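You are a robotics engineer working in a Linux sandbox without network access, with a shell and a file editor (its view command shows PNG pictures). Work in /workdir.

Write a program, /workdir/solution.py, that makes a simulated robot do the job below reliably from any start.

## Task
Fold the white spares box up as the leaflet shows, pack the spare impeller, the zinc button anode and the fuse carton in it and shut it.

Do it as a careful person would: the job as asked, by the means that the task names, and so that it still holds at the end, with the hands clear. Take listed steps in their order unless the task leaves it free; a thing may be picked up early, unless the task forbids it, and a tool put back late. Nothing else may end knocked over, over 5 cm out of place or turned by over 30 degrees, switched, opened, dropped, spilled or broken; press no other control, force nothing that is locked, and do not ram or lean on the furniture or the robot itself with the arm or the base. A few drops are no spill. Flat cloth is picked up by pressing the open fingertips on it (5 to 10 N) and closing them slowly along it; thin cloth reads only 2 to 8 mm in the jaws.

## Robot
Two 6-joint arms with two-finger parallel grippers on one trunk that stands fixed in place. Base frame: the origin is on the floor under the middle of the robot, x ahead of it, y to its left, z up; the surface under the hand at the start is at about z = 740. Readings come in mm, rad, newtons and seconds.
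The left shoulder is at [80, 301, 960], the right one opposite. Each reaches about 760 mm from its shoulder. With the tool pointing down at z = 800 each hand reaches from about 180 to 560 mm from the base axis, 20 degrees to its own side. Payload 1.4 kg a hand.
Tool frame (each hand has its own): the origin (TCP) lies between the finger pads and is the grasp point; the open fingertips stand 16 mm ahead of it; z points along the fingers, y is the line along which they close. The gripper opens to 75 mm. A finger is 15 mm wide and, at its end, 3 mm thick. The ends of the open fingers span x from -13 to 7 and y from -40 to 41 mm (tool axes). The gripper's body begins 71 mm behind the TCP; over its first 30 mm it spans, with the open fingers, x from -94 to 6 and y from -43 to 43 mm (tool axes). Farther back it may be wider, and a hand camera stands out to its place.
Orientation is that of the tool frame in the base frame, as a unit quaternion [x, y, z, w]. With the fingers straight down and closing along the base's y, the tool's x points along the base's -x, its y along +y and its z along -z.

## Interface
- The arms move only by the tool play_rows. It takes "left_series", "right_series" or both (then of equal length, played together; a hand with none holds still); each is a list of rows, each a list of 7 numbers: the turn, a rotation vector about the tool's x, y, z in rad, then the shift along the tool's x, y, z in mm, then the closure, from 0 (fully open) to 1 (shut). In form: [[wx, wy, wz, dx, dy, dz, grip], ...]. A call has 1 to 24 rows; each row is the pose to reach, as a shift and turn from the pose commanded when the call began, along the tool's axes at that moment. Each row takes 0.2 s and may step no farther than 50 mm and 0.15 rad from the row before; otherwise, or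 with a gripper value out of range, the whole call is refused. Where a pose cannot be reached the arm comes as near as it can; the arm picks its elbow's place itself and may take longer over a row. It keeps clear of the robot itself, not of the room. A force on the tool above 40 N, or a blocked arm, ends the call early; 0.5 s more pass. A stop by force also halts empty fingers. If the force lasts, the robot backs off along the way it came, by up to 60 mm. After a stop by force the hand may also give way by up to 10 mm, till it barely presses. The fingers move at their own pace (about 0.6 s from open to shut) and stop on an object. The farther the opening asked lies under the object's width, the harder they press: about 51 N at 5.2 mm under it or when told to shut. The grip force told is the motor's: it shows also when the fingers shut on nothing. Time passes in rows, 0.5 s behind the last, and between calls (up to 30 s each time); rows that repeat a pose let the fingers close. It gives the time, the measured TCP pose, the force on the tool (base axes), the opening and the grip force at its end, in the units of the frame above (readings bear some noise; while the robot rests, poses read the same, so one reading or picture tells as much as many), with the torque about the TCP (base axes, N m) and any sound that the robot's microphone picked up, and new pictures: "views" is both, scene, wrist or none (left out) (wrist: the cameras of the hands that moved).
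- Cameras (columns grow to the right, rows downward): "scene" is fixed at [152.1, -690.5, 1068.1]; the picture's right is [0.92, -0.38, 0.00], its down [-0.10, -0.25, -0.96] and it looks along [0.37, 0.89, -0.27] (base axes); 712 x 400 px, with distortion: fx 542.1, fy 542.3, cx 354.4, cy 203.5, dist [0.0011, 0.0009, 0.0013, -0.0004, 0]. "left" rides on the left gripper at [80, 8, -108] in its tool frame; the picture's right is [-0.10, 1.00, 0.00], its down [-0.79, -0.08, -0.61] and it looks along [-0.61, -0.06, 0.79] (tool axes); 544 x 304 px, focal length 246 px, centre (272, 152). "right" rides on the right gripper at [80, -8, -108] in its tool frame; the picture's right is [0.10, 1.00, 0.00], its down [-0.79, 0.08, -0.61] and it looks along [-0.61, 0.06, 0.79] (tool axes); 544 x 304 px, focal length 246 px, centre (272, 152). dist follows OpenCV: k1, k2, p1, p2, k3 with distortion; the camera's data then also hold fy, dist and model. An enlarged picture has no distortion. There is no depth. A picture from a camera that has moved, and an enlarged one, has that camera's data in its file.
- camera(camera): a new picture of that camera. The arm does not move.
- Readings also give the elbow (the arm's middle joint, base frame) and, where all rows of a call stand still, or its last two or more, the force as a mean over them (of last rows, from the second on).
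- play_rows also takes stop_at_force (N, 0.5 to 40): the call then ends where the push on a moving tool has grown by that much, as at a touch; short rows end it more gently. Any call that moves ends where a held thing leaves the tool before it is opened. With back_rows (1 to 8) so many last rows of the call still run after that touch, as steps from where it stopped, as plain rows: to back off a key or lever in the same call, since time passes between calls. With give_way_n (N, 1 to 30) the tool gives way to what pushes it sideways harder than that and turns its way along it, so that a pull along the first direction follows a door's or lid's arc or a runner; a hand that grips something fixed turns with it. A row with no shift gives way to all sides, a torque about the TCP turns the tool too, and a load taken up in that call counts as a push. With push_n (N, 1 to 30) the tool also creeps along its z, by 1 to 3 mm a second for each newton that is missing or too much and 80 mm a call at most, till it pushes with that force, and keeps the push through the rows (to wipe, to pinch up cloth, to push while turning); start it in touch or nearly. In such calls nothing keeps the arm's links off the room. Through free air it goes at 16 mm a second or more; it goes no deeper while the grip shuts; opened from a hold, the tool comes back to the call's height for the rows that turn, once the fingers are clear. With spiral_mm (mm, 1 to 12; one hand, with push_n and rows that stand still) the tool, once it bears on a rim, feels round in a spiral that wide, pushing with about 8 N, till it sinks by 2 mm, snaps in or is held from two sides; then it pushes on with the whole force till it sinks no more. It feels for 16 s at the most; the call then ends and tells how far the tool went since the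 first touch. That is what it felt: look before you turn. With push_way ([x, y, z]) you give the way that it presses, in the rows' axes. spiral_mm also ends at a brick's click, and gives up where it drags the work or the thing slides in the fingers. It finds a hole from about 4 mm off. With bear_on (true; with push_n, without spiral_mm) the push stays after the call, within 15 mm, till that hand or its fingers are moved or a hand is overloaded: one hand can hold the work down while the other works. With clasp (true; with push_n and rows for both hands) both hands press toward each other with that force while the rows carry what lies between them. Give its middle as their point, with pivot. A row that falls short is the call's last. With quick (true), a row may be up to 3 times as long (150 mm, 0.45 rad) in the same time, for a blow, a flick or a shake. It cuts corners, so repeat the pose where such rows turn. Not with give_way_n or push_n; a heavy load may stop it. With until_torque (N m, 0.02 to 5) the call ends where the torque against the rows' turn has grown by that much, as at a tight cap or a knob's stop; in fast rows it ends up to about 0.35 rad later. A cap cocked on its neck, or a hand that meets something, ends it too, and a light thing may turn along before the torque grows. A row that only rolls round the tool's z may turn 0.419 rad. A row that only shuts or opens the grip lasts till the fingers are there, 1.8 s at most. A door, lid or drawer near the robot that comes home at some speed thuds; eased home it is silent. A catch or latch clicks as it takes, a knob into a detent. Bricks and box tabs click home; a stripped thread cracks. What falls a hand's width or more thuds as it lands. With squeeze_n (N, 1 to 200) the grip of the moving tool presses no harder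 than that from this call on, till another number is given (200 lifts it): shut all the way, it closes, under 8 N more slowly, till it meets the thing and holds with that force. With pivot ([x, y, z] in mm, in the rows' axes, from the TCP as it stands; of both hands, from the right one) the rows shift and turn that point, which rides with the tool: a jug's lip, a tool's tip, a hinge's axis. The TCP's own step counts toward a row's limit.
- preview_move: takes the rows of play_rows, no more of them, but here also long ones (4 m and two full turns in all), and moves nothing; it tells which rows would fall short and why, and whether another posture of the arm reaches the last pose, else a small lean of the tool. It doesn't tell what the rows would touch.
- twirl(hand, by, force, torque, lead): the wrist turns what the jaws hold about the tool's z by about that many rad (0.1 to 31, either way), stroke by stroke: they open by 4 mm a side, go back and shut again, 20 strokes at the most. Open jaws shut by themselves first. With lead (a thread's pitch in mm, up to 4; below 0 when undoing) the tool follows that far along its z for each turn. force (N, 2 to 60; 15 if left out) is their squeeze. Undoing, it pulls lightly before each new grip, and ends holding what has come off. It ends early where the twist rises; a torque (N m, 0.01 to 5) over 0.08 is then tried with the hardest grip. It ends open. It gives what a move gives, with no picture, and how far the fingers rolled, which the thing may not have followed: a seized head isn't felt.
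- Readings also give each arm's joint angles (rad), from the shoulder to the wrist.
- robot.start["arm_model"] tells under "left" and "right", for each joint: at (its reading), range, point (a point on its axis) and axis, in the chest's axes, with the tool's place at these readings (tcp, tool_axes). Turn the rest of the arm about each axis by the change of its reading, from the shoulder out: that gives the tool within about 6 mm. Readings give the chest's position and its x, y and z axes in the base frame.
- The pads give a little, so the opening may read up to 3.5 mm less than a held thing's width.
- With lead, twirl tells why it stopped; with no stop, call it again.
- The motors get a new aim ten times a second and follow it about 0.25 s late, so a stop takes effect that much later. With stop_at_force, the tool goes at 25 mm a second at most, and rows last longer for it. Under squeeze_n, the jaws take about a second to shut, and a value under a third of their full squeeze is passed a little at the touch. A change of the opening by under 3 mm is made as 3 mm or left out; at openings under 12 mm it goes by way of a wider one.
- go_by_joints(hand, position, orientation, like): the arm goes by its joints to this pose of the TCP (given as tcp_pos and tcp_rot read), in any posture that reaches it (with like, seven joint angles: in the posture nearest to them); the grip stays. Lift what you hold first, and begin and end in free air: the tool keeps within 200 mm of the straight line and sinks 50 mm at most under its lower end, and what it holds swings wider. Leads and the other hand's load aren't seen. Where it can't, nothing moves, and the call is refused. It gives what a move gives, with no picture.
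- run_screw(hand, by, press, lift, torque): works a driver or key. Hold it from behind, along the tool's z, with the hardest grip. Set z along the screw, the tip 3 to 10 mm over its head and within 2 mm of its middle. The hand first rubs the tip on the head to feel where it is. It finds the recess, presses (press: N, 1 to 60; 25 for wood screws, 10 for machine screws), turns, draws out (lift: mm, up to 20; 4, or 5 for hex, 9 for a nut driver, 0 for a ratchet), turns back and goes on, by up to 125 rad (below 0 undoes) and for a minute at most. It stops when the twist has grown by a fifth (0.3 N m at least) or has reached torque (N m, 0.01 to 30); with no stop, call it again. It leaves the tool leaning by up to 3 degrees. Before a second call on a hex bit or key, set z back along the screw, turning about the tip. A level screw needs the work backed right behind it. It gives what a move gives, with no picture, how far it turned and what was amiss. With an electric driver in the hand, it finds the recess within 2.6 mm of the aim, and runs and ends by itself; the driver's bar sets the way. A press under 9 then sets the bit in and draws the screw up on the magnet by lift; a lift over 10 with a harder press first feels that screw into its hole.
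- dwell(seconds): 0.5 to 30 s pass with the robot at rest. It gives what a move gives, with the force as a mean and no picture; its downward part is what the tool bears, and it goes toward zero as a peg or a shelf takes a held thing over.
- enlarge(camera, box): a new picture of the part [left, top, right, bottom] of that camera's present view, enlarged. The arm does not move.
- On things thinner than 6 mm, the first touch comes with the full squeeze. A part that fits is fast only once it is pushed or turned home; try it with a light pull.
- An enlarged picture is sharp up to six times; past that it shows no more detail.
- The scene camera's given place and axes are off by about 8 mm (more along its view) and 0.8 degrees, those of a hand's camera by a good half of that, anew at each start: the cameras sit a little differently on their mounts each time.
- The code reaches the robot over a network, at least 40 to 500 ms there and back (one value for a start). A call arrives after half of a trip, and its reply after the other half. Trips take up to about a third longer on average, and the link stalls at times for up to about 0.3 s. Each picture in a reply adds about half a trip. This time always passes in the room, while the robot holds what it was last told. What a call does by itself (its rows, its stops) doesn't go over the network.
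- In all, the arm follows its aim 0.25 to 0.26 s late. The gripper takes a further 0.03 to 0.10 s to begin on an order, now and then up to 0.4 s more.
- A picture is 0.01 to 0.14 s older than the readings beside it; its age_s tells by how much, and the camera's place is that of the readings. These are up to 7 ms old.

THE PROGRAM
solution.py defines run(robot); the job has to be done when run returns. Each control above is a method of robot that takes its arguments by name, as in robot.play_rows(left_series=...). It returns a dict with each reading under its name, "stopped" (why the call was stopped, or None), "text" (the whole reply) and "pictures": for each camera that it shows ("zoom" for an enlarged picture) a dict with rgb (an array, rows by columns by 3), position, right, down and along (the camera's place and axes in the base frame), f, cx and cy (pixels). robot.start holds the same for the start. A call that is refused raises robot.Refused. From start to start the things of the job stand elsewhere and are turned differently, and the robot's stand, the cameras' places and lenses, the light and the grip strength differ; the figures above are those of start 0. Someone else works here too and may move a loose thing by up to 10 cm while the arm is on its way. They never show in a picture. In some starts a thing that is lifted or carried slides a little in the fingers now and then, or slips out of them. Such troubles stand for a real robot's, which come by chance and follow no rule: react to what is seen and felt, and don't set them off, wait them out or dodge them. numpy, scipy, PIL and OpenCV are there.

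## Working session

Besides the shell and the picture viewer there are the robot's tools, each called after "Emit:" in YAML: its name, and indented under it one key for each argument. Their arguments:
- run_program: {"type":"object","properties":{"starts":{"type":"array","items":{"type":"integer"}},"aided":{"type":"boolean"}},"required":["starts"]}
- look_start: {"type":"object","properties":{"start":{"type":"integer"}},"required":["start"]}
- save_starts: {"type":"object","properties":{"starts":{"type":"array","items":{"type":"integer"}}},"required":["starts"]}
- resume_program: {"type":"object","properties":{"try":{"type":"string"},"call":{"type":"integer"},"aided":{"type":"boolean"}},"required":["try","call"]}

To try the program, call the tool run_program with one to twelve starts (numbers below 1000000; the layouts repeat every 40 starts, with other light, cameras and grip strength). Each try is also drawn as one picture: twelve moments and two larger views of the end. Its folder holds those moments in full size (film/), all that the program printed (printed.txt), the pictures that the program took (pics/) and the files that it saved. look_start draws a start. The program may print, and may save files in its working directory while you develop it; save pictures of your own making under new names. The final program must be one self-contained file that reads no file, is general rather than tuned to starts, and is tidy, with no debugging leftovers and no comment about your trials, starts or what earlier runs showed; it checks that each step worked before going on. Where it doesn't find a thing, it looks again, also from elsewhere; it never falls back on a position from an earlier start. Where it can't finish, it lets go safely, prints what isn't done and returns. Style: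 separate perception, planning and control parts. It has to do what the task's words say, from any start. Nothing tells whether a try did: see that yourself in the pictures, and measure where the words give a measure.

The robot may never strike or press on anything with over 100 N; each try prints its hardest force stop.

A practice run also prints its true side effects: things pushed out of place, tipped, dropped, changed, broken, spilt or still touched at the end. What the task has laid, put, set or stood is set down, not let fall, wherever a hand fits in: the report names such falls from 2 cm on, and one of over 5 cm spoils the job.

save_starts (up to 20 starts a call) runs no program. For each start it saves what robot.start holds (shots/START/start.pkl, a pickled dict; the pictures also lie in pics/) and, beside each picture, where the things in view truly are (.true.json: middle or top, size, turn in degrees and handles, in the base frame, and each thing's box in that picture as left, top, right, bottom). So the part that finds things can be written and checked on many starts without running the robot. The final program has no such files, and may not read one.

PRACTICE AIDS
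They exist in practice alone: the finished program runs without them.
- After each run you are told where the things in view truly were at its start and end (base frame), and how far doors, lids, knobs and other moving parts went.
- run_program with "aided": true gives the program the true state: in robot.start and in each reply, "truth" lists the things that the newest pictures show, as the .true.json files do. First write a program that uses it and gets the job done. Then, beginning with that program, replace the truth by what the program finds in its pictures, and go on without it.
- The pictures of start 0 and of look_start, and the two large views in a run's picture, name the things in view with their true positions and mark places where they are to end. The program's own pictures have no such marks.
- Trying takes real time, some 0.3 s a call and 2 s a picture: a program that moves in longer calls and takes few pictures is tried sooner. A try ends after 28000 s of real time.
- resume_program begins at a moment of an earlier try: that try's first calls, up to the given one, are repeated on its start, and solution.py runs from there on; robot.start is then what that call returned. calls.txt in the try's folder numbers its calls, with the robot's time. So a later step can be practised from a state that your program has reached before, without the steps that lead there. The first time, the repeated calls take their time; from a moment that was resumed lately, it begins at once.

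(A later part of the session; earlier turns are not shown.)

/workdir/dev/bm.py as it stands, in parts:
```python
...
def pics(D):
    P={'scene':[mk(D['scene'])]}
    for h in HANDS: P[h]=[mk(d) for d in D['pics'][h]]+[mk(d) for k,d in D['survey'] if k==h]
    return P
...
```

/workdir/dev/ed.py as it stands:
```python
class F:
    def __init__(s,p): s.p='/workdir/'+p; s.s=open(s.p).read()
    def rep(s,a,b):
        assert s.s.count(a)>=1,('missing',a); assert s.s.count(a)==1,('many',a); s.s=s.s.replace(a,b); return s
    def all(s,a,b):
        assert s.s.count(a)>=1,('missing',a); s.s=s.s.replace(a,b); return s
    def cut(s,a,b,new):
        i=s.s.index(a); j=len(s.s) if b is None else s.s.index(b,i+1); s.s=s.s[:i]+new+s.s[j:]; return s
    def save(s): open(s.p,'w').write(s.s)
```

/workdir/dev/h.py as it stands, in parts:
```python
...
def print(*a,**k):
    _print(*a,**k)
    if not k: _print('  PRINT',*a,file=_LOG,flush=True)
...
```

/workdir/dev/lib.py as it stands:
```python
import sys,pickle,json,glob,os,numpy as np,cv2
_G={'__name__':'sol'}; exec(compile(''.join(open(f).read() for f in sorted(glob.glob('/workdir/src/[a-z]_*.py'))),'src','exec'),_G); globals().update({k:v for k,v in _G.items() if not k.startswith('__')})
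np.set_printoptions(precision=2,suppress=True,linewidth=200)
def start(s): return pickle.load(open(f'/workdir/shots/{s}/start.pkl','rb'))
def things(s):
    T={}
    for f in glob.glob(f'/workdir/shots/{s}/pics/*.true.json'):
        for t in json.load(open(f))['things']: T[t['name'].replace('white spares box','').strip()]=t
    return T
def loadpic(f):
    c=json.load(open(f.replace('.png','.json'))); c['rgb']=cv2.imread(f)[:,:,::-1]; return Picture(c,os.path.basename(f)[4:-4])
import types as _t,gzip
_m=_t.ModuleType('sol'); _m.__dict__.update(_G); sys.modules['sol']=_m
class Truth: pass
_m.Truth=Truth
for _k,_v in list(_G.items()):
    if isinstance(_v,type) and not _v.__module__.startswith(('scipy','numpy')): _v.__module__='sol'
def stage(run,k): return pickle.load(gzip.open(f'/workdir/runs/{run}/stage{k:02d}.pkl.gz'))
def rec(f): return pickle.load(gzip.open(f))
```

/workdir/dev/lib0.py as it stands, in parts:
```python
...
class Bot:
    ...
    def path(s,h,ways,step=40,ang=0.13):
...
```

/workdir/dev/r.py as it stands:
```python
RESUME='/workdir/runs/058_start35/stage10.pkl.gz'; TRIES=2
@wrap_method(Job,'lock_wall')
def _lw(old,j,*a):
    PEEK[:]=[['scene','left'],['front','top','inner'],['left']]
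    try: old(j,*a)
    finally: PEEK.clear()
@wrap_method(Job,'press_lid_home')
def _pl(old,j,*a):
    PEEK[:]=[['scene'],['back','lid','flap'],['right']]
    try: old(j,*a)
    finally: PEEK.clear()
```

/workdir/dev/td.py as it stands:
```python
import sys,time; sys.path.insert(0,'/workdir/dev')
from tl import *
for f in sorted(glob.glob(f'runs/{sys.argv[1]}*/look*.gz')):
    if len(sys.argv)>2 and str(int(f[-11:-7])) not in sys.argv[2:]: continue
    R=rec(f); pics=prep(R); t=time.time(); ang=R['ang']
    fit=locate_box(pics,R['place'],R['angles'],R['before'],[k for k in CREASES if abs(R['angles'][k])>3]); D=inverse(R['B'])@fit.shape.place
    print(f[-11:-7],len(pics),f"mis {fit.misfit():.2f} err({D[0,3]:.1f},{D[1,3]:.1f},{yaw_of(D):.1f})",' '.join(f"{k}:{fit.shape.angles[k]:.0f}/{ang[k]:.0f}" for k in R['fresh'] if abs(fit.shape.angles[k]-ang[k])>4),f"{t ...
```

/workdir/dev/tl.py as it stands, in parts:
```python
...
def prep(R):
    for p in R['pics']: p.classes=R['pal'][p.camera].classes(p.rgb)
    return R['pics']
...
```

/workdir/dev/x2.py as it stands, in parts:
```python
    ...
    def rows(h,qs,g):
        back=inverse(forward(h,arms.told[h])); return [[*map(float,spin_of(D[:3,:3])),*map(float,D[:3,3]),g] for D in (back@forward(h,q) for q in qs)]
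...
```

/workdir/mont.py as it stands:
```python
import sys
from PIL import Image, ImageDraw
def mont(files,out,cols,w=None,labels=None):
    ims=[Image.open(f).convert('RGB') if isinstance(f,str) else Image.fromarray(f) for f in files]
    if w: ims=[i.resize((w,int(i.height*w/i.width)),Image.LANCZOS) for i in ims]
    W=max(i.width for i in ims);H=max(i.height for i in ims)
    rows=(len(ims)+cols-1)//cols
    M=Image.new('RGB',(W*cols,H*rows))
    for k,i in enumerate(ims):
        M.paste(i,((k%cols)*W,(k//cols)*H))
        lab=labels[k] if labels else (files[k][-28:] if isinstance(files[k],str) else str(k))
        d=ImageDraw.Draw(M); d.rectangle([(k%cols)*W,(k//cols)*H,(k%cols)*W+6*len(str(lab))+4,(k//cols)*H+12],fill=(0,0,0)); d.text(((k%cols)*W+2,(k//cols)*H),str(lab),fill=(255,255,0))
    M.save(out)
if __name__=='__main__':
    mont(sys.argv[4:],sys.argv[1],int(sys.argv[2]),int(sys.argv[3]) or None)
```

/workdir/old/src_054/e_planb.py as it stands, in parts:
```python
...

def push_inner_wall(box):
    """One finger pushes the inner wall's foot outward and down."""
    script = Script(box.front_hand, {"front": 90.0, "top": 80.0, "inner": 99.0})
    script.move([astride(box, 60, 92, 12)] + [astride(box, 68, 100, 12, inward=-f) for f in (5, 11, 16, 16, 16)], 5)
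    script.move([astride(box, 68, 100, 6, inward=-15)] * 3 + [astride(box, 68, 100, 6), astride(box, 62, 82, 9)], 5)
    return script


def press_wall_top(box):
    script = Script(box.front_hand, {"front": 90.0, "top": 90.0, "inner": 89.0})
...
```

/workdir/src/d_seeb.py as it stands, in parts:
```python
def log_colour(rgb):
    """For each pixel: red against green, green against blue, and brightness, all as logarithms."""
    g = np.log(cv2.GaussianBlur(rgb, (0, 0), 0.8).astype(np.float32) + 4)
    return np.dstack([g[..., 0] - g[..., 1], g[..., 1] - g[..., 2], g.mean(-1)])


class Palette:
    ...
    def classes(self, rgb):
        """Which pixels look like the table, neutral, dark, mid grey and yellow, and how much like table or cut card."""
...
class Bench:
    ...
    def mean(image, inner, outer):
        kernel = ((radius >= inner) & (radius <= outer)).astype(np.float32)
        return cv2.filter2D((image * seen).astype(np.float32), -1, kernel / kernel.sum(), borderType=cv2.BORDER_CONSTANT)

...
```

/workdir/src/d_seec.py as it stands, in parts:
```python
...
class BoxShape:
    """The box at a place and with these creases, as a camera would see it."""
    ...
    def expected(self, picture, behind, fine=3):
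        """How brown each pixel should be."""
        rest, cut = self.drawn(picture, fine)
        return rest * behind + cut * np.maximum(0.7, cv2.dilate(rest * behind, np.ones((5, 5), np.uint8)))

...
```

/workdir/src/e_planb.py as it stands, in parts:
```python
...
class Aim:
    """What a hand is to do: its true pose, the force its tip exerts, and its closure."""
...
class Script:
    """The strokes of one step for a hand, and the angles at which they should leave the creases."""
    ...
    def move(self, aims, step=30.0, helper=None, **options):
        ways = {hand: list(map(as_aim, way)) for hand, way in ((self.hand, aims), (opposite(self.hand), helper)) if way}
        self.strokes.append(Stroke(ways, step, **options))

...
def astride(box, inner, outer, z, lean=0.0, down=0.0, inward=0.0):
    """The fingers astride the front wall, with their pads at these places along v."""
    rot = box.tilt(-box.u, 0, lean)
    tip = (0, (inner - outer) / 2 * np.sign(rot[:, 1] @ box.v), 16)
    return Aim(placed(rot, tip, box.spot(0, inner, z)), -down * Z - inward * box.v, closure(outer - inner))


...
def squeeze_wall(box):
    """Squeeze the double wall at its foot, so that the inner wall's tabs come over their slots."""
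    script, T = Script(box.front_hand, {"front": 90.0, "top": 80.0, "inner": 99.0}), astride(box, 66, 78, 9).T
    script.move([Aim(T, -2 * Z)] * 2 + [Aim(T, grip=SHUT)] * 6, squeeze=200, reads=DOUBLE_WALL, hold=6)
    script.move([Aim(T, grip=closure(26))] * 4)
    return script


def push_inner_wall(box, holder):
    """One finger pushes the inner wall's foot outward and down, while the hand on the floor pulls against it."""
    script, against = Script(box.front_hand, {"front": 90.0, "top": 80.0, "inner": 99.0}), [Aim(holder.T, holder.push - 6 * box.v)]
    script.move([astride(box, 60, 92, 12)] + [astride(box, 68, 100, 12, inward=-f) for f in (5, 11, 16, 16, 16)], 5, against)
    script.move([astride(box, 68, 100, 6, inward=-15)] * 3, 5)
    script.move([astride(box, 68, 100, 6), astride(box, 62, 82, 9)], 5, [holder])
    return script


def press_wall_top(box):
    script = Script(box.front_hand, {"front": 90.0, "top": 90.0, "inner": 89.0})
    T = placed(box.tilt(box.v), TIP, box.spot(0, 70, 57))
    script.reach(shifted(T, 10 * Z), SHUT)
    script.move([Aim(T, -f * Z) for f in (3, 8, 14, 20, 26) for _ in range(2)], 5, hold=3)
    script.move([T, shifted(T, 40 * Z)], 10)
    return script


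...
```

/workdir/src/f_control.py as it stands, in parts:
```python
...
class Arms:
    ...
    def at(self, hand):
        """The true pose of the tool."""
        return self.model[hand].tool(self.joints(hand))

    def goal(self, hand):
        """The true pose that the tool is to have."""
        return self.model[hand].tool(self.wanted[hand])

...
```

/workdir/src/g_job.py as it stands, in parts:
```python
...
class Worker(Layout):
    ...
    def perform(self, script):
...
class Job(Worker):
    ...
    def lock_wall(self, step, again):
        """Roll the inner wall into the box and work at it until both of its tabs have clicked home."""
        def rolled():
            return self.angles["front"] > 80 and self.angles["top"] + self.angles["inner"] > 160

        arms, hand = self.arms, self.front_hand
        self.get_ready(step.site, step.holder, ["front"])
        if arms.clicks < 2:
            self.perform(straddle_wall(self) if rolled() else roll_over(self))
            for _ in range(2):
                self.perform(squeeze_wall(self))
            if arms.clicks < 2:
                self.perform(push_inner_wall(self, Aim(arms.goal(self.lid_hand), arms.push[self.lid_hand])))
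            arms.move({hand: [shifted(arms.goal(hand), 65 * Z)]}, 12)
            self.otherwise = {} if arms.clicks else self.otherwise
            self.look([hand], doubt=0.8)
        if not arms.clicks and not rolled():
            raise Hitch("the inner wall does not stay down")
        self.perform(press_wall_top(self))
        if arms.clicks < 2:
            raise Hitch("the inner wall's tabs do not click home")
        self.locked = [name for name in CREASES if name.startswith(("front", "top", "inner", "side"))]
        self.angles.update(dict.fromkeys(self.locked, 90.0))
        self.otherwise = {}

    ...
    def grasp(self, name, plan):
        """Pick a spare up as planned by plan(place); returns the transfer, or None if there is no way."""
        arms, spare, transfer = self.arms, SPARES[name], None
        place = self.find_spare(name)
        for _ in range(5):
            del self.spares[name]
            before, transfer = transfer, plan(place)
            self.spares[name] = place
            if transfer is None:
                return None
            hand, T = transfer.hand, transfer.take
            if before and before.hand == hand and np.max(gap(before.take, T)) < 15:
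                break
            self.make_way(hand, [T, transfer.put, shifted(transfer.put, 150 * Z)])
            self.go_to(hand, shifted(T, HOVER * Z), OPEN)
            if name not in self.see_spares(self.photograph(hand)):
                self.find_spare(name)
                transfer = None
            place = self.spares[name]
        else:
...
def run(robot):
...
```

```bash
cd /workdir; cat runs/061_start35/log.txt | cut -c1-200 | head -50; cat dev/tr2.py; python3 dev/tr2.py 061_start35 306 390
```

```text
  sites tray (400,40,180.0)=24 | lid (358,0,180.0)=24 | wing+ (456,120,180.0)=24 | wing- (456,120,162.0)=24 | flap (456,120,-174.0)=24 | shut (442,100,-174.0)=24
STAGE 11 lock the inner wall call 306 clock 816 10:19:55
    peek 312  (399,38,178.7) f=38.2 top=1.3 in=1.3  l:d[ 0 -1 -1] f[ 0 -1 -1] w59.9
    peek 315  (399,38,178.7) f=90.4 top=5.3 in=4.4  l:d[ 1 -2  1] f[ 0 -2  0] w59.9
    peek 318  (399,38,178.7) f=90.5 top=74.0 in=12.4  l:d[ 0 -2 -5] f[ 0  1 -4] w57.0
    peek 321  (399,38,178.7) f=90.5 top=98.2 in=29.7  l:d[ 0 -1 -6] f[ 0  1 -5] w43.2
    peek 324  (399,38,178.6) f=90.5 top=98.0 in=52.8  l:d[ 2  0 10] f[ 1  0 -4] w27.8
  script roll_over 306-324 w27.8
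    peek 327  (399,37,178.5) f=90.0 top=68.5 in=111.6  l:d[1 1 9] f[ 1  0 -4] w8.4
    peek 331  (399,38,178.5) f=88.4 top=70.1 in=92.2  l:d[ 3 -1 10] f[ 0  0 -4] w26.7
  script squeeze_wall 324-331 w26.7
    peek 334  (399,38,178.4) f=89.9 top=73.4 in=106.9  l:d[3 1 4] f[ 0  0 -1] w8.4
    peek 338  (399,38,178.4) f=89.7 top=75.3 in=103.7  l:d[1 2 2] f[0 0 0] w26.5
  script squeeze_wall 331-338 w26.5
   TEXT 339 stopped in row 12 (right hand): the arm was blocked (hand on something outside); the commanded pose is now the measured one
  script push_inner_wall 338-339 w32.4
  PRINT A try failed, as stopped in row 12 (right hand): the arm was blocked (hand on something outside); the commanded pose is now the measured one
  look 357 l4 (398,39,178.2) mis 0.69 d3.4 f=91 top=90 in=100 [16s] err(1.1,-0.9,-0.2) f:91/90 top:90/77 in:100/102
    peek 364  (400,38,178.4) f=89.6 top=77.2 in=101.9  l:d[-1 -1  1] f[0 0 2] w74.5
    peek 367  (400,39,178.5) f=89.6 top=77.2 in=101.9  l:d[-1 -1  1] f[0 0 2] w74.5
  script hold_floor 357-367 w0.0
   hold reads [ 0.6 -0.4 24.6] -> [ 0.6 -0.4 24.6] push [  0.   0. -22.]
  look 369 l1 (399,35,178.9) mis 1.37 d0.8 f=90 [3s] err(0.4,3.8,0.4) f:90/90 top:89/77 in:98/102
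    peek 373  (400,39,178.5) f=89.6 top=77.2 in=101.9  l:d[-1  0 -1] f[ 0  0 -2] w45.6
  script straddle_wall 369-373 w45.6
    peek 376  (400,38,178.4) f=90.3 top=77.6 in=102.8  l:d[-1  5 -4] f[ 0 -1  2] w8.4
    peek 380  (400,38,178.4) f=89.6 top=77.5 in=101.5  l:d[ 0  4 -2] f[0 0 1] w26.5
  script squeeze_wall 373-380 w26.5
    peek 383  (400,38,178.4) f=90.3 top=78.0 in=102.4  l:d[ 1  4 -2] f[ 0 -1  1] w8.4
    peek 387  (400,38,178.4) f=89.6 top=77.9 in=101.2  l:d[ 2  3 -1] f[0 0 1] w26.5
  script squeeze_wall 380-387 w26.5
   TEXT 388 stopped in row 11 (right hand): the arm was blocked (hand on something outside); the commanded pose is now the measured one
  script push_inner_wall 387-388 w32.4
  PRINT A try failed, as stopped in row 11 (right hand): the arm was blocked (hand on something outside); the commanded pose is now the measured one
  PRINT FAILED lock the inner wall 388 Trouble('all tries have failed')
FAILED lock the inner wall Traceback (most recent call last):
  File "solution.py", line 2675, in run
    log(f"STAGE {k} {what} call {r.calls} clock {job.arms.reply['clock']:.0f} {time.strftime('%H:%M:%S')}"); job.persist(action,TRIES)
                                                                                                             ~~~~~~~~~~~^^^^^^^^^^^^^^
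  File "solution.py", line 2349, in persist
    raise Trouble("all tries have failed")
sol.Trouble: all tries have failed

import sys; sys.path.insert(0,'/workdir/dev')
from lib import *
S=pickle.load(open(f'runs/{sys.argv[1]}/sent.pkl','rb')); a,b=map(int,sys.argv[2:4])
np.set_printoptions(precision=0,suppress=True)
for c,H,mv in S:
    if a<=c<=b:
        s=f'{c}'
        for h in (HANDS if '-b' in sys.argv else mv):
            at,goal,felt,w,push,*F=H[h]; d,an=gap(at,goal)
            s+=f" {h[0].upper() if h in mv else h[0]} {at[:3,3]} d{at[:3,3]-goal[:3,3]} w{w:.1f} push{push} felt{felt}"
        print(s.replace('.]',']').replace('. ',' '))
307 L [400 270 868] d[-2 -0  2] w59.9 push[0 0 0] felt[-0  0  2]
308 L [403 269 867] d[ 1 -1  0] w59.9 push[0 0 0] felt[-0  0  1]
309 L [403 270 867] d[ 1 -0  0] w59.9 push[0 0 0] felt[0 0 0]
310 L [402 258 843] d[-0 -1 -1] w59.9 push[0 0 0] felt[ 0 -1 -1]
313 L [400 142 845] d[ 1 -2  1] w59.9 push[-0 -2  0] felt[ 0 -2  0]
316 L [398  97 811] d[ 0 -2 -5] w57.0 push[ 0  0 -6] felt[-0  1 -4]
319 L [399  97 780] d[ 0 -1 -6] w43.2 push[ 0  0 -6] felt[-0  1 -5]
322 L [400 103 776] d[ 2  0 10] w27.8 push[0 0 0] felt[ 1 -0 -4]
325 L [399 110 774] d[1 1 9] w8.4 push[0 0 0] felt[ 1  0 -4]
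329 L [401 109 775] d[ 3 -1 10] w26.7 push[0 0 0] felt[ 0  0 -4]
332 L [401 111 769] d[3 1 4] w8.4 push[0 0 0] felt[-0 -0 -1]
336 L [399 112 767] d[1 2 2] w26.5 push[0 0 0] felt[-0 -0  0]
339 L [400 121 767] d[ 2 -1 -1] w32.4 push[ 0 16  0] felt[ 0 17  1] R [397 -25 759] d[ 0 -2  0] w0.0 push[ -0  -6 -22] felt[ -0  -5 -24]
340 L [397 127 813] d[-2  7  0] w54.5 push[0 0 0] felt[ 0 -2  0]
341 R [393 -62 791] d[-2 -7 -2] w0.0 push[0 0 0] felt[-0  1  2]
342 R [ 205 -491 1052] d[-4  5 19] w0.0 push[0 0 0] felt[  2  -1 -13]
344 L [321 109 852] d[-4  7 -0] w74.5 push[0 0 0] felt[ 0 -3 -2]
347 L [ 219  492 1032] d[-1  1  0] w74.5 push[0 0 0] felt[-0 -0  2]
348 R [ 468 -278  926] d[ 0 -4  7] w74.5 push[0 0 0] felt[ 1  0 -2]
349 R [409  53 838] d[ 2 -0  7] w74.5 push[0 0 0] felt[ 2  1 -3]
351 R [ 419 -384  955] d[ 3 -3  1] w74.5 push[0 0 0] felt[-0  0 -0]
352 R [ 209 -498 1039] d[-0 -2  6] w74.5 push[0 0 0] felt[ 0  0 -2]
353 L [317  39 846] d[-3  1 -1] w74.5 push[0 0 0] felt[ 1 -0 -2]
355 L [ 219  490 1032] d[-1 -1  1] w74.5 push[0 0 0] felt[ 0 -0  2]
356 R [380   8 849] d[2 3 6] w74.5 push[0 0 0] felt[ 0  0 -2]
358 R [402 -41 791] d[6 0 5] w0.0 push[0 0 0] felt[-0  1 -0]
359 R [398 -41 790] d[3 0 4] w0.0 push[0 0 0] felt[0 0 0]
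360 R [396 -42 787] d[ 1 -1  1] w0.0 push[0 0 0] felt[-0 -0  1]
361 R [394 -42 785] d[-2 -1 -0] w0.0 push[0 0 0] felt[ 0 -1  1]
362 R [393 -24 761] d[-4  1 -6] w0.0 push[0 0 0] felt[ 0 -1  2]
365 R [387 -27 751] d[-9 -2 -8] w0.0 push[  0   0 -22] felt[ -0  -1 -20]
368 L [316 166 808] d[-3  1  0] w74.5 push[0 0 0] felt[ 1 -3 -2]
370 L [400  98 830] d[-0  0 -1] w45.6 push[0 0 0] felt[-0  0  1]
371 L [399  98 765] d[-1 -0 -1] w45.6 push[0 0 0] felt[ 0 -0 -2]
374 L [399 112 761] d[-1  5 -4] w8.4 push[0 0 0] felt[ 0 -1  2]
378 L [400 111 763] d[-0  4 -2] w26.5 push[0 0 0] felt[ 0 -0  1]
381 L [401 111 763] d[ 1  4 -2] w8.4 push[0 0 0] felt[-0 -1  1]
385 L [402 110 764] d[ 2  3 -1] w26.5 push[0 0 0] felt[-0 -0  1]
388 L [403 120 765] d[ 3  2 -3] w32.4 push[ 0 16  0] felt[-0 16  2] R [394 -22 759] d[-3  3 -0] w0.0 push[ -0  -6 -22] felt[  0  -6 -23]
```

```bash
cd /workdir; python3 dev/tr2.py 061_start35 361 388 -b | cut -c1-200 | sed 's/^\([0-9]*\).* \([rR] \[\)/\1 \2/'; cat > /tmp/e5.py <<'EOF'
import sys; sys.path.insert(0,'dev')
from ed import F
F('src/g_job.py').rep('''            for _ in range(2):
                self.perform(squeeze_wall(self))
            if arms.clicks < 2:
                self.perform(push_inner_wall(self, Aim(arms.goal(self.lid_hand), arms.push[self.lid_hand])))
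''','''            for _ in range(5):
                high = arms.at(hand)[2, 3] - arms.goal(hand)[2, 3]
                self.perform(squeeze_wall(self))
                if high < 4:
                    break
            if again and arms.clicks < 2:
                self.perform(push_inner_wall(self))
''').save()
F('src/e_planb.py').cut('def push_inner_wall(box, holder):','def press_wall_top','''def push_inner_wall(box):
    """One finger pushes the inner wall's foot outward and down."""
    script = Script(box.front_hand, {"front": 90.0, "top": 80.0, "inner": 99.0})
    script.move([astride(box, 60, 92, 12)] + [astride(box, 68, 100, 12, inward=-f) for f in (5, 11, 16, 16, 16)], 5)
    script.move([astride(box, 68, 100, 6, inward=-15)] * 3 + [astride(box, 68, 100, 6), astride(box, 62, 82, 9)], 5)
    return script


''').save()
EOF
python3 /tmp/e5.py; ./b.sh dev/h.py dev/r.py
```

```text
361 R [394 -42 785] d[-2 -1 -0] w0.0 push[0 0 0] felt[ 0 -1  1]
362 R [393 -24 761] d[-4  1 -6] w0.0 push[0 0 0] felt[ 0 -1  2]
365 R [387 -27 751] d[-9 -2 -8] w0.0 push[  0   0 -22] felt[ -0  -1 -20]
368 r [387 -28 751] d[-9 -3 -8] w0.0 push[  0   0 -22] felt[ -0  -1 -20]
370 r [387 -27 751] d[-9 -3 -8] w0.0 push[  0   0 -22] felt[ -0  -1 -20]
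371 r [387 -27 751] d[-9 -3 -8] w0.0 push[  0   0 -22] felt[ -0  -1 -20]
374 r [387 -27 751] d[-9 -3 -8] w0.0 push[  0   0 -22] felt[ -0  -1 -20]
378 r [387 -27 751] d[-9 -3 -8] w0.0 push[  0   0 -22] felt[ -0  -1 -20]
381 r [387 -27 751] d[-9 -3 -8] w0.0 push[  0   0 -22] felt[ -0  -1 -20]
385 r [388 -27 751] d[-9 -2 -8] w0.0 push[  0   0 -22] felt[ -0  -1 -20]
388 R [394 -22 759] d[-3  3 -0] w0.0 push[ -0  -6 -22] felt[  0  -6 -23]
```

Emit:
resume_program:
  try: "058_start35"
  call: 306
  aided: true

```text
start 35: the program ran to its end; ended at 1723 s after 328 calls; force stops 1, the hardest at 40 N; side effects: none; picture: runs/062_start35/film.png
truly, at the start (base frame, mm): white spares box middle [354.0, 55.0, 741.0], turned -178.0 degrees; spare impeller middle [314.0, 360.0, 751.0], turned 137.0 degrees; white spares box inside top [354.0, 53.0, 743.0], turned -178.0 degrees; zinc button anode middle [408.0, 293.0, 750.0], turned 128.0 degrees; fuse carton middle [422.0, -425.0, 750.0], turned 141.0 degrees; white spares box right back ear middle [234.0, -52.0, 741.0], turned to 0.0 degrees (shut 90.0, open 0.0); white spares box right lid wing middle [248.0, -153.0, 741.0], turned to 0.0 degrees (shut 90.0, open 0.0); white spares box back wall middle [357.0, -48.0, 741.0], turned to -0.0 degrees (shut 90.0, open 0.0); white spares box lid middle [361.0, -146.0, 741.0], turned to 0.0 degrees (shut 90.0, open 0.0); white spares box right side middle [231.0, 51.0, 741.0], turned to -0.0 degrees (shut 90.0, open 0.0); white spares box inner wall middle [348.0, 217.0, 741.0], turned to -0.0 degrees (shut 90.0, open 0.0); white spares box wall top middle [349.0, 188.0, 741.0], turned to -0.0 degrees (shut 90.0, open 0.0); white spares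 box front wall middle [350.0, 158.0, 741.0], turned to -0.0 degrees (shut 90.0, open 0.0); white spares box right front ear middle [227.0, 153.0, 741.0], turned to -0.0 degrees (shut 90.0, open 0.0); white spares box lid flap middle [364.0, -240.0, 741.0], turned to 0.0 degrees (shut 90.0, open 0.0); white spares box left back ear middle [480.0, -43.0, 741.0], turned to 0.0 degrees (shut 90.0, open 0.0)
truly, at the end (base frame, mm): 
truly, parts that move: white spares box right back ear turns from 90 (shut) to 0 (open) degrees: 0 at the start, 0 to 89.5 on the way, 89.5 at the end; white spares box right lid wing turns from 90 (shut) to 0 (open) degrees: 0 at the start, 0 to 149.8 on the way, 89 at the end; white spares box back wall turns from 90 (shut) to 0 (open) degrees: -0 at the start, -1.3 to 90.5 on the way, 87.6 at the end; white spares box lid turns from 90 (shut) to 0 (open) degrees: 0 at the start, -0.4 to 93 on the way, 93 at the end; white spares box right side turns from 90 (shut) to 0 (open) degrees: -0 at the start, -0 to 90 on the way, 89.4 at the end; white spares box inner wall turns from 90 (shut) to 0 (open) degrees: -0 at the start, -0 to 110.3 on the way, 91.7 at the end; white spares box wall top turns from 90 (shut) to 0 (open) degrees: -0 at the start, -0 to 98 on the way, 87.5 at the end; white spares box front wall turns from 90 (shut) to 0 (open) degrees: -0 at the start, -0 to 90.5 on the way, 89.5 at the end
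A try failed, as the inner wall's tabs do not click home
A try failed, as the card does not stay folded
ALL DONE 632
```

```bash
cd /workdir; cat runs/062_start35/log.txt | cut -c1-200 | grep -v 'saved\|spares '
```

```text
  sites tray (400,40,180.0)=24 | lid (358,0,180.0)=24 | wing+ (456,120,180.0)=24 | wing- (456,120,162.0)=24 | flap (456,120,-174.0)=24 | shut (442,100,-174.0)=24
STAGE 11 lock the inner wall call 306 clock 816 10:23:36
    peek 312  (399,38,178.7) f=38.2 top=1.3 in=1.3  l:d[ 1 -2 -1] f[ 0  0 -1] w59.9
    peek 315  (399,38,178.7) f=90.5 top=5.4 in=4.4  l:d[ 1 -2  2] f[ 0 -2  0] w59.7
    peek 318  (399,38,178.7) f=90.4 top=74.6 in=12.4  l:d[ 1 -2 -5] f[ 0  1 -5] w57.0
    peek 321  (399,38,178.7) f=90.4 top=97.2 in=31.9  l:d[ 1  2 -4] f[ 0  0 -6] w43.2
    peek 324  (399,38,178.6) f=90.5 top=98.0 in=51.5  l:d[ 1  0 10] f[ 0  0 -4] w28.4
  script roll_over 306-324 w28.4
   TEXT 325 stopped in row 5 (right hand): the force on the tool passed its limit at 40 N 
    peek 329  (399,38,178.5) f=89.9 top=71.5 in=108.7  l:d[ 1  1 10] f[ 0  0 -6] w8.4
    peek 333  (399,38,178.5) f=89.8 top=69.6 in=108.7  l:d[ 3 -1  4] f[ 0  0 -3] w26.5
  script squeeze_wall 324-333 w26.5
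    peek 336  (399,38,178.4) f=90.0 top=70.2 in=110.0  l:d[-1  1 -6] f[0 0 1] w8.4
    peek 340  (399,38,178.4) f=89.8 top=69.5 in=109.1  l:d[-2 -1 -6] f[0 0 1] w26.5
  script squeeze_wall 333-340 w26.5
    peek 343  (399,38,178.4) f=89.8 top=69.5 in=109.1  l:d[ 1  0 -1] f[0 0 3] w26.5
  look 348 l2 (399,38,178.1) mis 0.82 d0.6  [7s] err(-0.5,-0.4,-0.3) top:80/70 in:98/109
    peek 355  (399,38,178.4) f=89.8 top=69.6 in=108.3  l:d[-1  0 -3] f[ 0  0 -1] w0.0
    peek 358  (399,38,178.5) f=89.7 top=70.0 in=107.7  l:d[-6  1 -5] f[  0   0 -26] w0.0
    peek 362  (399,38,178.5) f=89.7 top=69.8 in=107.7  l:d[ 0  1 -3] f[0 0 3] w0.0
  script press_wall_top 348-362 w0.0
  PRINT A try failed, as the inner wall's tabs do not click home
  look 379 l4 (396,37,178.2) mis 0.67 d2.5 f=90 top=90 in=89 [15s] err(1.4,-1.4,-0.3) f:90/90 top:90/70 in:89/108
    peek 386  (398,36,178.5) f=89.7 top=69.9 in=107.5  l:d[2 0 1] f[0 0 2] w74.5
    peek 389  (398,36,178.4) f=89.7 top=69.8 in=107.4  l:d[ 2 -1  1] f[0 0 2] w74.5
  script hold_floor 379-389 w0.0
   hold reads [ 0.9  0.8 24.3] -> [ 0.9  0.8 24.3] push [  0.   0. -22.]
  look 391 l1 (396,36,178.1) mis 1.30 d0.8 f=90 [3s] err(1.9,0.9,-0.3) f:90/90 top:90/70 in:89/107
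    peek 398  (398,36,178.4) f=89.7 top=69.8 in=107.0  l:d[-2  0  1] f[ 0  0 -2] w45.6
  script straddle_wall 391-398 w45.6
    peek 401  (398,36,178.3) f=90.0 top=69.8 in=110.3  l:d[-2  3  0] f[0 0 2] w8.4
    peek 405  (398,36,178.3) f=89.8 top=69.5 in=109.0  l:d[-2  3 -1] f[0 0 2] w26.5
  script squeeze_wall 398-405 w26.5
    peek 408  (398,51,178.3) f=89.9 top=71.4 in=108.7  l:d[-2 23  1] f[ 0 13  1] w33.5
    peek 411  (398,51,178.3) f=89.6 top=77.9 in=101.1  l:d[-1 10 -1] f[ 0 -1  1] w20.5
  script push_inner_wall 405-411 w20.5
    peek 414  (398,51,178.3) f=89.5 top=79.9 in=99.2  l:d[3 6 4] f[ 0 -1  0] w20.5
  look 418 l2 (397,51,178.0) mis 0.79 d0.6  [7s] err(1.4,-0.4,-0.3) top:86/80
    peek 424  (398,50,178.3) f=89.5 top=79.9 in=99.2  l:d[-1  0 -1] f[ 0  0 -1] w0.0
   TEXT 425 heard: click, click
    peek 427  (398,50,178.3) f=89.7 top=89.1 in=90.1  l:d[-7  0 -6] f[  0   1 -25] w0.0
    peek 431  (398,50,178.3) f=89.5 top=89.4 in=89.8  l:d[0 0 0] f[0 0 1] w0.0
  script press_wall_top 418-431 w0.0
STAGE 12 raise the back wall and the lid call 431 clock 1060 10:26:42
  script hold_front 432-439 w8.6
   hold reads [ 0.4 -0.1  8.1] -> [ 0.4 -0.1  8.1] push [ 0.  0. -8.]
  look 442 r1 (356,2,179.2) mis 1.04 d0.8  [2s] err(1.8,-0.1,-0.3) 
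  script raise_lid 442-455 w30.2
  look 457 r1 (355,1,179.2) mis 0.89 d0.9 b=39 [3s] err(1.3,0.3,0.0) b:39/39
STAGE 13 fold the wings call 457 clock 1140 10:27:46
  look 461 r1 (454,119,178.6) mis 1.13 d0.8  [4s] err(1.4,-0.8,0.3) 
  script fold_wing 461-471 w22.1
  look 473 r1 (455,120,178.9) mis 0.83 d0.9 w+=90 [2s] err(1.3,-1.8,0.3) w+:90/90
STAGE 14 fold the wings call 473 clock 1207 10:28:40
  look 477 r1 (455,117,162.3) mis 0.90 d0.9  [3s] err(1.3,1.3,-0.2) 
  script fold_wing 477-487 w22.1
  look 497 r4 (453,117,161.8) mis 2.89 d0.4 w-=66 [48s] err(2.6,0.8,0.1) flap:0/-6 w-:66/90
  PRINT A try failed, as the card does not stay folded
  look 506 l2 (456,116,161.0) mis 1.13 d0.6 w-=87 [11s] err(-0.8,0.7,-0.7) flap:0/-6 w-:87/90
STAGE 15 fold the flap call 506 clock 1372 10:31:19
  script hold_front 506-513 w8.6
   hold reads [ 5.1 -1.   8.5] -> [ 5.1 -1.   8.5] push [ 0.  0. -8.]
  look 517 r1 (453,122,-174.1) mis 1.01 d0.8  [3s] err(2.2,0.8,-0.3) flap:0/-6
  script fold_flap 517-526 w26.2
  look 528 r1 (453,121,-174.0) mis 0.99 d1.0 flap=74 [2s] err(2.0,1.3,0.1) flap:74/73 w-:86/90
STAGE 16 pack the impeller call 528 clock 1447 10:32:07
  look 533 r1 (442,105,-173.3) mis 1.34 d0.8  [4s] err(1.7,-1.0,0.5) 
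  grasp impeller 547 ('left', '(307,356,-167.3)', 0, '->', '(401,130,96.0)', 47.8)
  look 555 l1 (445,106,-173.8) mis 1.03 d0.8  [2s] err(-1.2,-2.2,-0.2) bE+:84/87
STAGE 17 pack the anode call 555 clock 1514 10:32:44
  grasp anode 566 ('left', '(466,359,-171.7)', 0, '->', '(479,140,96.2)', 47.2)
  look 574 l1 (444,103,-174.0) mis 1.08 d0.8  [3s] err(-0.3,0.4,-0.5) bE+:83/87 w+:93/89
STAGE 18 pack the carton call 574 clock 1551 10:33:01
  grasp carton 590 ('right', '(446,-500,152.2)', 20, '->', '(442,72,-174.0)', 44.8)
  look 598 r1 (441,106,-173.2) mis 0.85 d0.8  [2s] err(2.3,-2.2,0.4) 
STAGE 19 shut the box call 598 clock 1607 10:33:24
  look 603 r2 (445,102,-173.8) mis 0.96 d0.6 b=29 lid=2 flap=75 [4s] err(-0.7,1.4,-0.3) b:29/28 lid:2/4 flap:75/73
  script stop_in_front 603-607 w0.0
  script bring_lid_over 607-615 w0.0
  script tuck_flap 615-622 w0.0
    peek 624  (444,103,-173.6) b=87.6 lid=92.7 flap=87.0  r:d[ 0  2 -3] f[-1  0 -2] w0.0
    peek 627  (444,103,-173.7) b=87.6 lid=93.0 flap=86.7  r:d[1 0 7] f[-1 -1  0] w0.0
  look 632 l1 (443,105,-173.8) mis 0.87 d0.8 lid=93 [2s] err(0.4,-2.1,-0.2) lid:93/93
  PRINT ALL DONE 632
ALL DONE f=90 top=90 in=90 b=87 lid=93 flap=88 s+=90 fE+=90 bE+=87 w+=89 s-=90 fE-=90 bE-=85 w-=90 TRUE f=90 top=88 in=92 b=88 lid=93 flap=87 s+=89 fE+=90 bE+=90 w+=89 s-=89 fE-=90 bE-=87 w-=89
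```

```bash
cd /workdir; cat dev/vl.py; python3 dev/td.py 062 497; python3 dev/vl.py 062_start35 497
```

```text
import sys; sys.path.insert(0,'/workdir/dev')
from lib import *
def draw(p,place,angles,col,im,z):
    for name,P in panel_poses(place,angles).items():
        u,d=p.project(carry(P,[(*c,1.5) for c in PANELS[name][3]]))
        if d.min()>10: cv2.polylines(im,[np.round(((u+.5)*z-.5)*16).astype(np.int32)],True,col,1,cv2.LINE_AA,4)
if __name__=='__main__':
    ims=[]; z=1.45; over='-o' in sys.argv; a=[x for x in sys.argv[1:] if x[0]!='-']
    for c in a[1:]:
        c,*k=c.split(':'); R=rec(f'runs/{a[0]}/look{int(c):04d}.pkl.gz')
        for p in ([R['pics'][int(k[0])]] if k else R['pics']):
            im=cv2.resize(p.rgb,None,fx=z,fy=z,interpolation=cv2.INTER_CUBIC)
            if over: draw(p,R['state'][0],R['state'][1],(255,0,0),im,z)
            cv2.putText(im,c,(5,18),0,0.6,(255,255,0)); ims.append(im)
    if len(ims)%2: ims.append(ims[0]*0)
    cv2.imwrite('tmp.png',np.vstack([np.hstack(ims[i:i+2]) for i in range(0,len(ims),2)])[:,:,::-1])
0497 4 mis 2.70 err(5.8,1.4,0.8) wing-:66/90 side+:96/89 side-:82/89 flap:0/-6 21.6s
```

View /workdir/tmp.png

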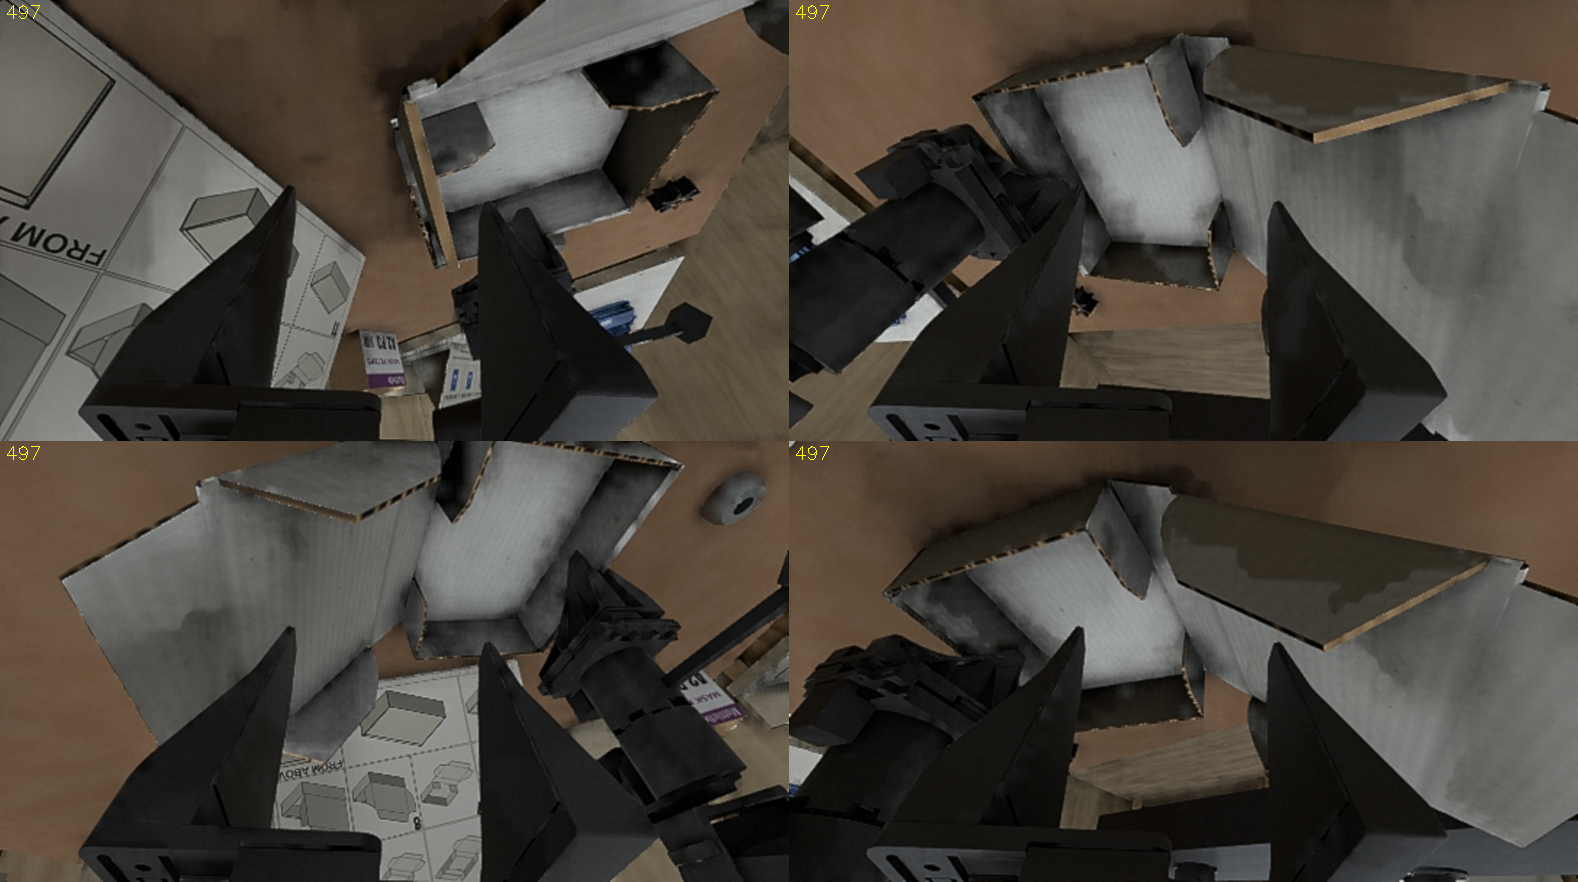

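```bash
cd /workdir; cat dev/tl.py; sed -n '/^class Palette/,/^class Bench/p' src/d_seeb.py src/d_see.py; cat > dev/vc.py <<'EOF'
import sys; sys.path.insert(0,'/workdir/dev')
from tl import *
R=rec(f'runs/{sys.argv[1]}/look{int(sys.argv[2]):04d}.pkl.gz'); pics=prep(R); rows=[]
sh=BoxShape(R['B'],R['ang']) if '-t' in sys.argv else BoxShape(*R['state'])
for p in pics:
    e=sh.expected(p,np.where(p.blind>0,p.classes['brown'],1)); b=p.classes['brown']
    im=np.dstack([b,e,e])*255*(1-0.7*(p.hidden>0))[...,None]
    rows.append(np.hstack([np.clip(p.rgb*1.5,0,255),im]).astype(np.uint8))
cv2.imwrite('tmp.png',np.vstack(rows)[:,:,::-1])
EOF
python3 dev/vc.py 062_start35 497 -t
```

```text
import sys,time; sys.path.insert(0,'/workdir/dev')
from vl import *
def short(k): return k.replace(' ear','E').replace('front','f').replace('back','b').replace('side','s').replace('wing','w').replace('inner','in')
def prep(R):
    for p in R['pics']: p.classes=R['pal'][p.camera].classes(p.rgb)
    return R['pics']
if __name__=='__main__':
  a=[x for x in sys.argv[1:] if x[0]!='-']; ims=[]
  for f in ([f'runs/{a[0]}/look{int(c):04d}.pkl.gz' for c in a[1:]] or sorted(glob.glob(f'runs/{a[0]}/look*.gz'))):
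    R=rec(f); pics=prep(R); t=time.time(); ang,bef=dict(R['angles']),dict(R['before'])
    if '-t' in sys.argv:   # true creases for what was not worked
        for k in CREASES:
            if ang[k]==bef[k]: ang[k]=bef[k]=R['ang'][k]
    fit=locate_box(pics,R['place'],ang,bef); S=fit.shape; D=inverse(R['B'])@S.place; w=[k for k in CREASES if ang[k]!=bef[k]]
    print(f[-11:-7],len(pics),f"mis {fit.misfit():.2f} err({D[0,3]:.1f},{D[1,3]:.1f},{yaw_of(D):.1f}) {time.time()-t:.1f}s",*[f"{short(k)}:{S.angles[k]:.0f}/{R['ang'][k]:.0f}"+(f"[{min(fit.evidence({k:S.angles[k]+d}) for d in(-15,15)):.0f}]" if k in w else '') for k in CREASES if k in w or abs(S.angles[k]-R['ang'][k])>3])
    if '-v' in sys.argv:
        for p,b in zip(pics,fit.behind):
            im=p.rgb.copy(); draw(p,S.place,S.angles,(255,0,0),im,1); e=S.expected(p,b); ims.append(np.hstack([im,(np.dstack([e,p.classes['brown'],p.hidden*0.6+0.3*p.blind])*255).clip(0,255).astype(np.uint8)]))
  if ims: cv2.imwrite('tmp.png',np.vstack(ims)[:,:,::-1])
class Palette:
    """How one camera renders the white card and the table, learnt from pictures of the flat blank."""

    def __init__(self, pictures, place):
        rim, outward = BLANK_RIM
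        around = rim + 22 * outward - CARD * Z

        def colour(points):
            points = carry(place, points)
            return np.median(np.vstack([sample(log_colour(p.rgb), p.project(points)[0])[p.clear(points)] for p in pictures]), 0)

        self.white, self.table = colour(rim - 15 * outward), colour(around[~on_blank(around, 12)])

    def classes(self, rgb):
        """Which pixels look like the table, neutral, dark, mid grey and yellow, and how much like table or cut card."""
        colour = log_colour(rgb)
        red, yellow = np.moveaxis((colour - self.white)[..., :2], -1, 0)
        warm = (red + yellow) / (self.table - self.white)[:2].sum()
        hue = cv2.GaussianBlur(yellow - red - warm * ((self.table - self.white) @ (-1, 1, 0)), (0, 0), 1.5)
        level = colour[..., 2] - self.table[2]
        neutral = (np.abs(warm) < 0.45) & (np.abs(hue) < 0.2)
        streak = cv2.morphologyEx(warm.clip(0) - 0.7 * level, cv2.MORPH_TOPHAT, np.ones((7, 7), np.uint8))
        brown = np.maximum((warm - 0.25) / 0.45, (streak - 0.1) / 0.4).clip(0, 1).astype(np.float32)
        table = (warm > 0.55) & (warm < 1.6) & (np.abs(hue) < 0.06) & (level > -1.0)
        return {"brown": brown, "table": table, "bare": np.abs(hue) < 0.035, "neutral": neutral, "dark": (level < -0.5) & ~table,
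                "grey": neutral & (level > -0.5), "yellow": (yellow > 0.45) & (hue > 0.3)}


class Bench:
```

View /workdir/tmp.png

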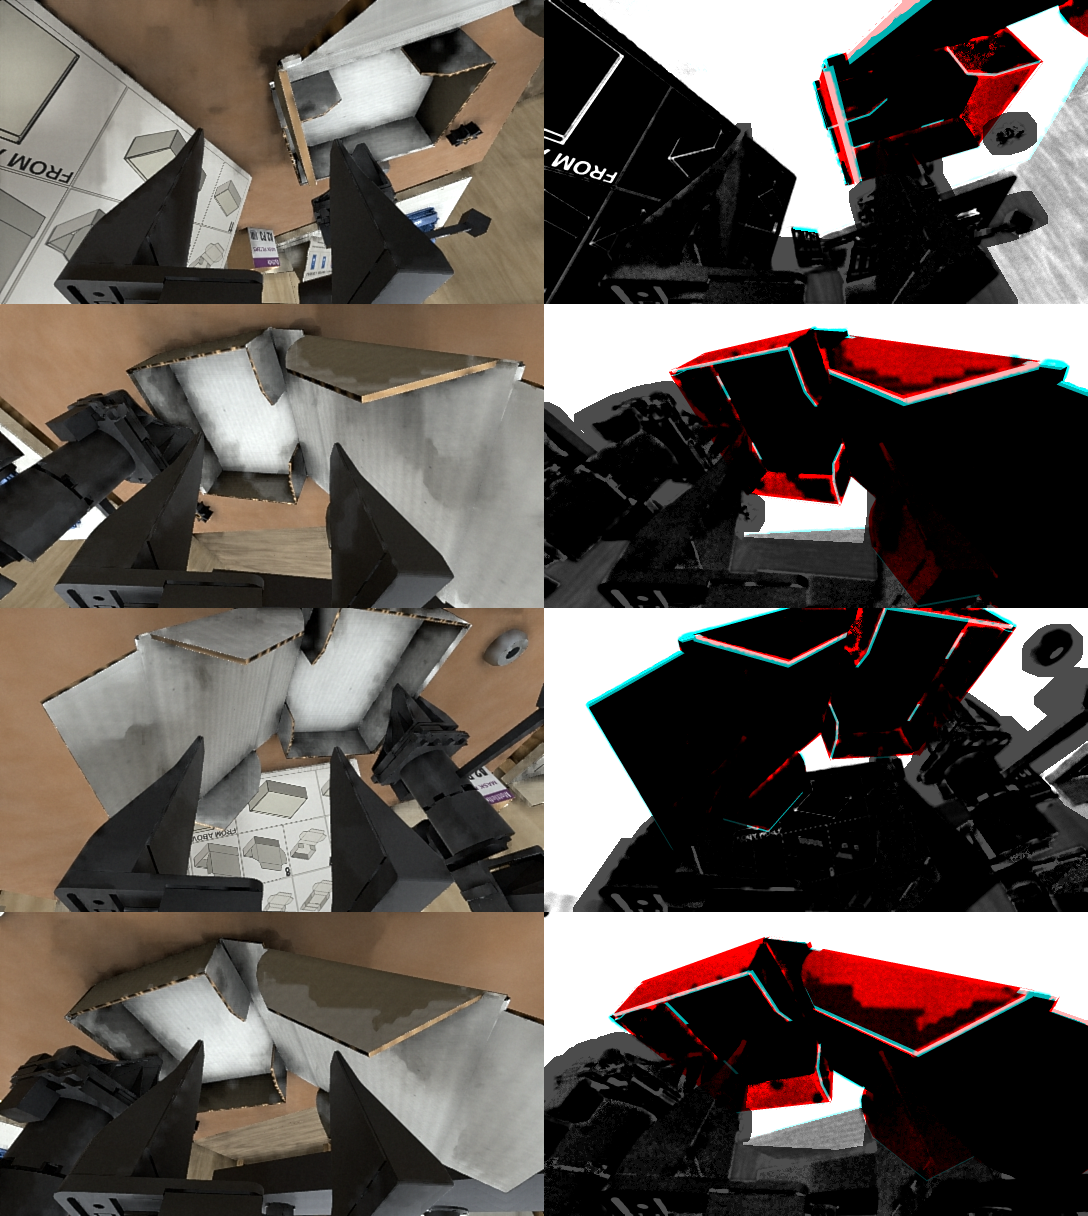

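```bash
cd /workdir; grep -n -A6 '^def log_colour' src/*.py; cat > /tmp/c1.py <<'EOF'
import sys; sys.path.insert(0,'/workdir/dev')
from tl import *
R=rec('runs/062_start35/look0497.pkl.gz'); pics=prep(R); P=R['pal']['right']
np.set_printoptions(precision=2,suppress=True)
print(P.white,P.table,P.table-P.white)
for k,name,(x,y) in [(3,'wing',(390,85)),(3,'wing2',(330,70)),(3,'side',(150,70)),(3,'side in',(260,180)),(1,'wing',(400,55)),(0,'side in',(455,95)),(0,'ear',(430,50)),(3,'table',(440,30)),(3,'table',(60,40)),(0,'tshadow',(262,70)),(0,'tshadow',(270,110)),(1,'tshadow',(250,12)),(3,'tsh',(240,12)),(1,'cut',(430,76)),(0,'cut',(294,120)),(3,'lid',(470,200)),(3,'floor',(230,140))]:
    c=log_colour(pics[k].rgb)[y-1:y+2,x-1:x+2].mean((0,1)); print(name,pics[k].rgb[y,x],c-P.white,(c-P.white)[:2]/(P.table-P.white)[:2])
EOF
python3 /tmp/c1.py; python3 - <<'EOF'
import sys; sys.path.insert(0,'/workdir/dev')
import glob,subprocess
subprocess.run(['python3','/workdir/mont.py','/workdir/tmp.png','8','200']+[f'/workdir/shots/{i}/pics/000_scene.png' for i in range(40)])
EOF
```

```text
src/d_seeb.py:2:def log_colour(rgb):
src/d_seeb.py-3-    """For each pixel: red against green, green against blue, and brightness, all as logarithms."""
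src/d_seeb.py-4-    g = np.log(cv2.GaussianBlur(rgb, (0, 0), 0.8).astype(np.float32) + 4)
src/d_seeb.py-5-    return np.dstack([g[..., 0] - g[..., 1], g[..., 1] - g[..., 2], g.mean(-1)])
src/d_seeb.py-6-
src/d_seeb.py-7-
src/d_seeb.py-8-class Palette:
[-0.01  0.01  4.93] [0.26 0.32 4.28] [ 0.27  0.3  -0.66]
wing [46 42 32] [ 0.11  0.23 -1.16] [0.41 0.74]
wing2 [50 43 33] [ 0.13  0.23 -1.12] [0.48 0.77]
side [41 35 28] [ 0.12  0.2  -1.25] [0.45 0.65]
side in [27 26 18] [ 0.08  0.23 -1.6 ] [0.3  0.75]
wing [53 49 37] [ 0.11  0.23 -1.02] [0.41 0.75]
side in [36 33 26] [ 0.08  0.2  -1.37] [0.31 0.65]
ear [6 5 5] [ 0.01  0.05 -2.7 ] [0.05 0.17]
table [87 67 51] [ 0.25  0.24 -0.67] [0.94 0.81]
table [77 61 45] [ 0.24  0.25 -0.77] [0.89 0.82]
tshadow [64 51 40] [ 0.22  0.22 -0.94] [0.81 0.71]
tshadow [50 40 30] [ 0.22  0.24 -1.15] [0.83 0.78]
tshadow [80 63 48] [ 0.23  0.25 -0.73] [0.84 0.81]
tsh [55 44 34] [ 0.22  0.23 -1.08] [0.81 0.77]
cut [139 115  84] [ 0.19  0.28 -0.19] [0.71 0.92]
cut [113  93  67] [ 0.2   0.28 -0.4 ] [0.75 0.93]
lid [100 101  98] [ 0.01  0.01 -0.28] [0.03 0.05]
floor [156 159 158] [-0.01 -0.01  0.15] [-0.03 -0.02]
```

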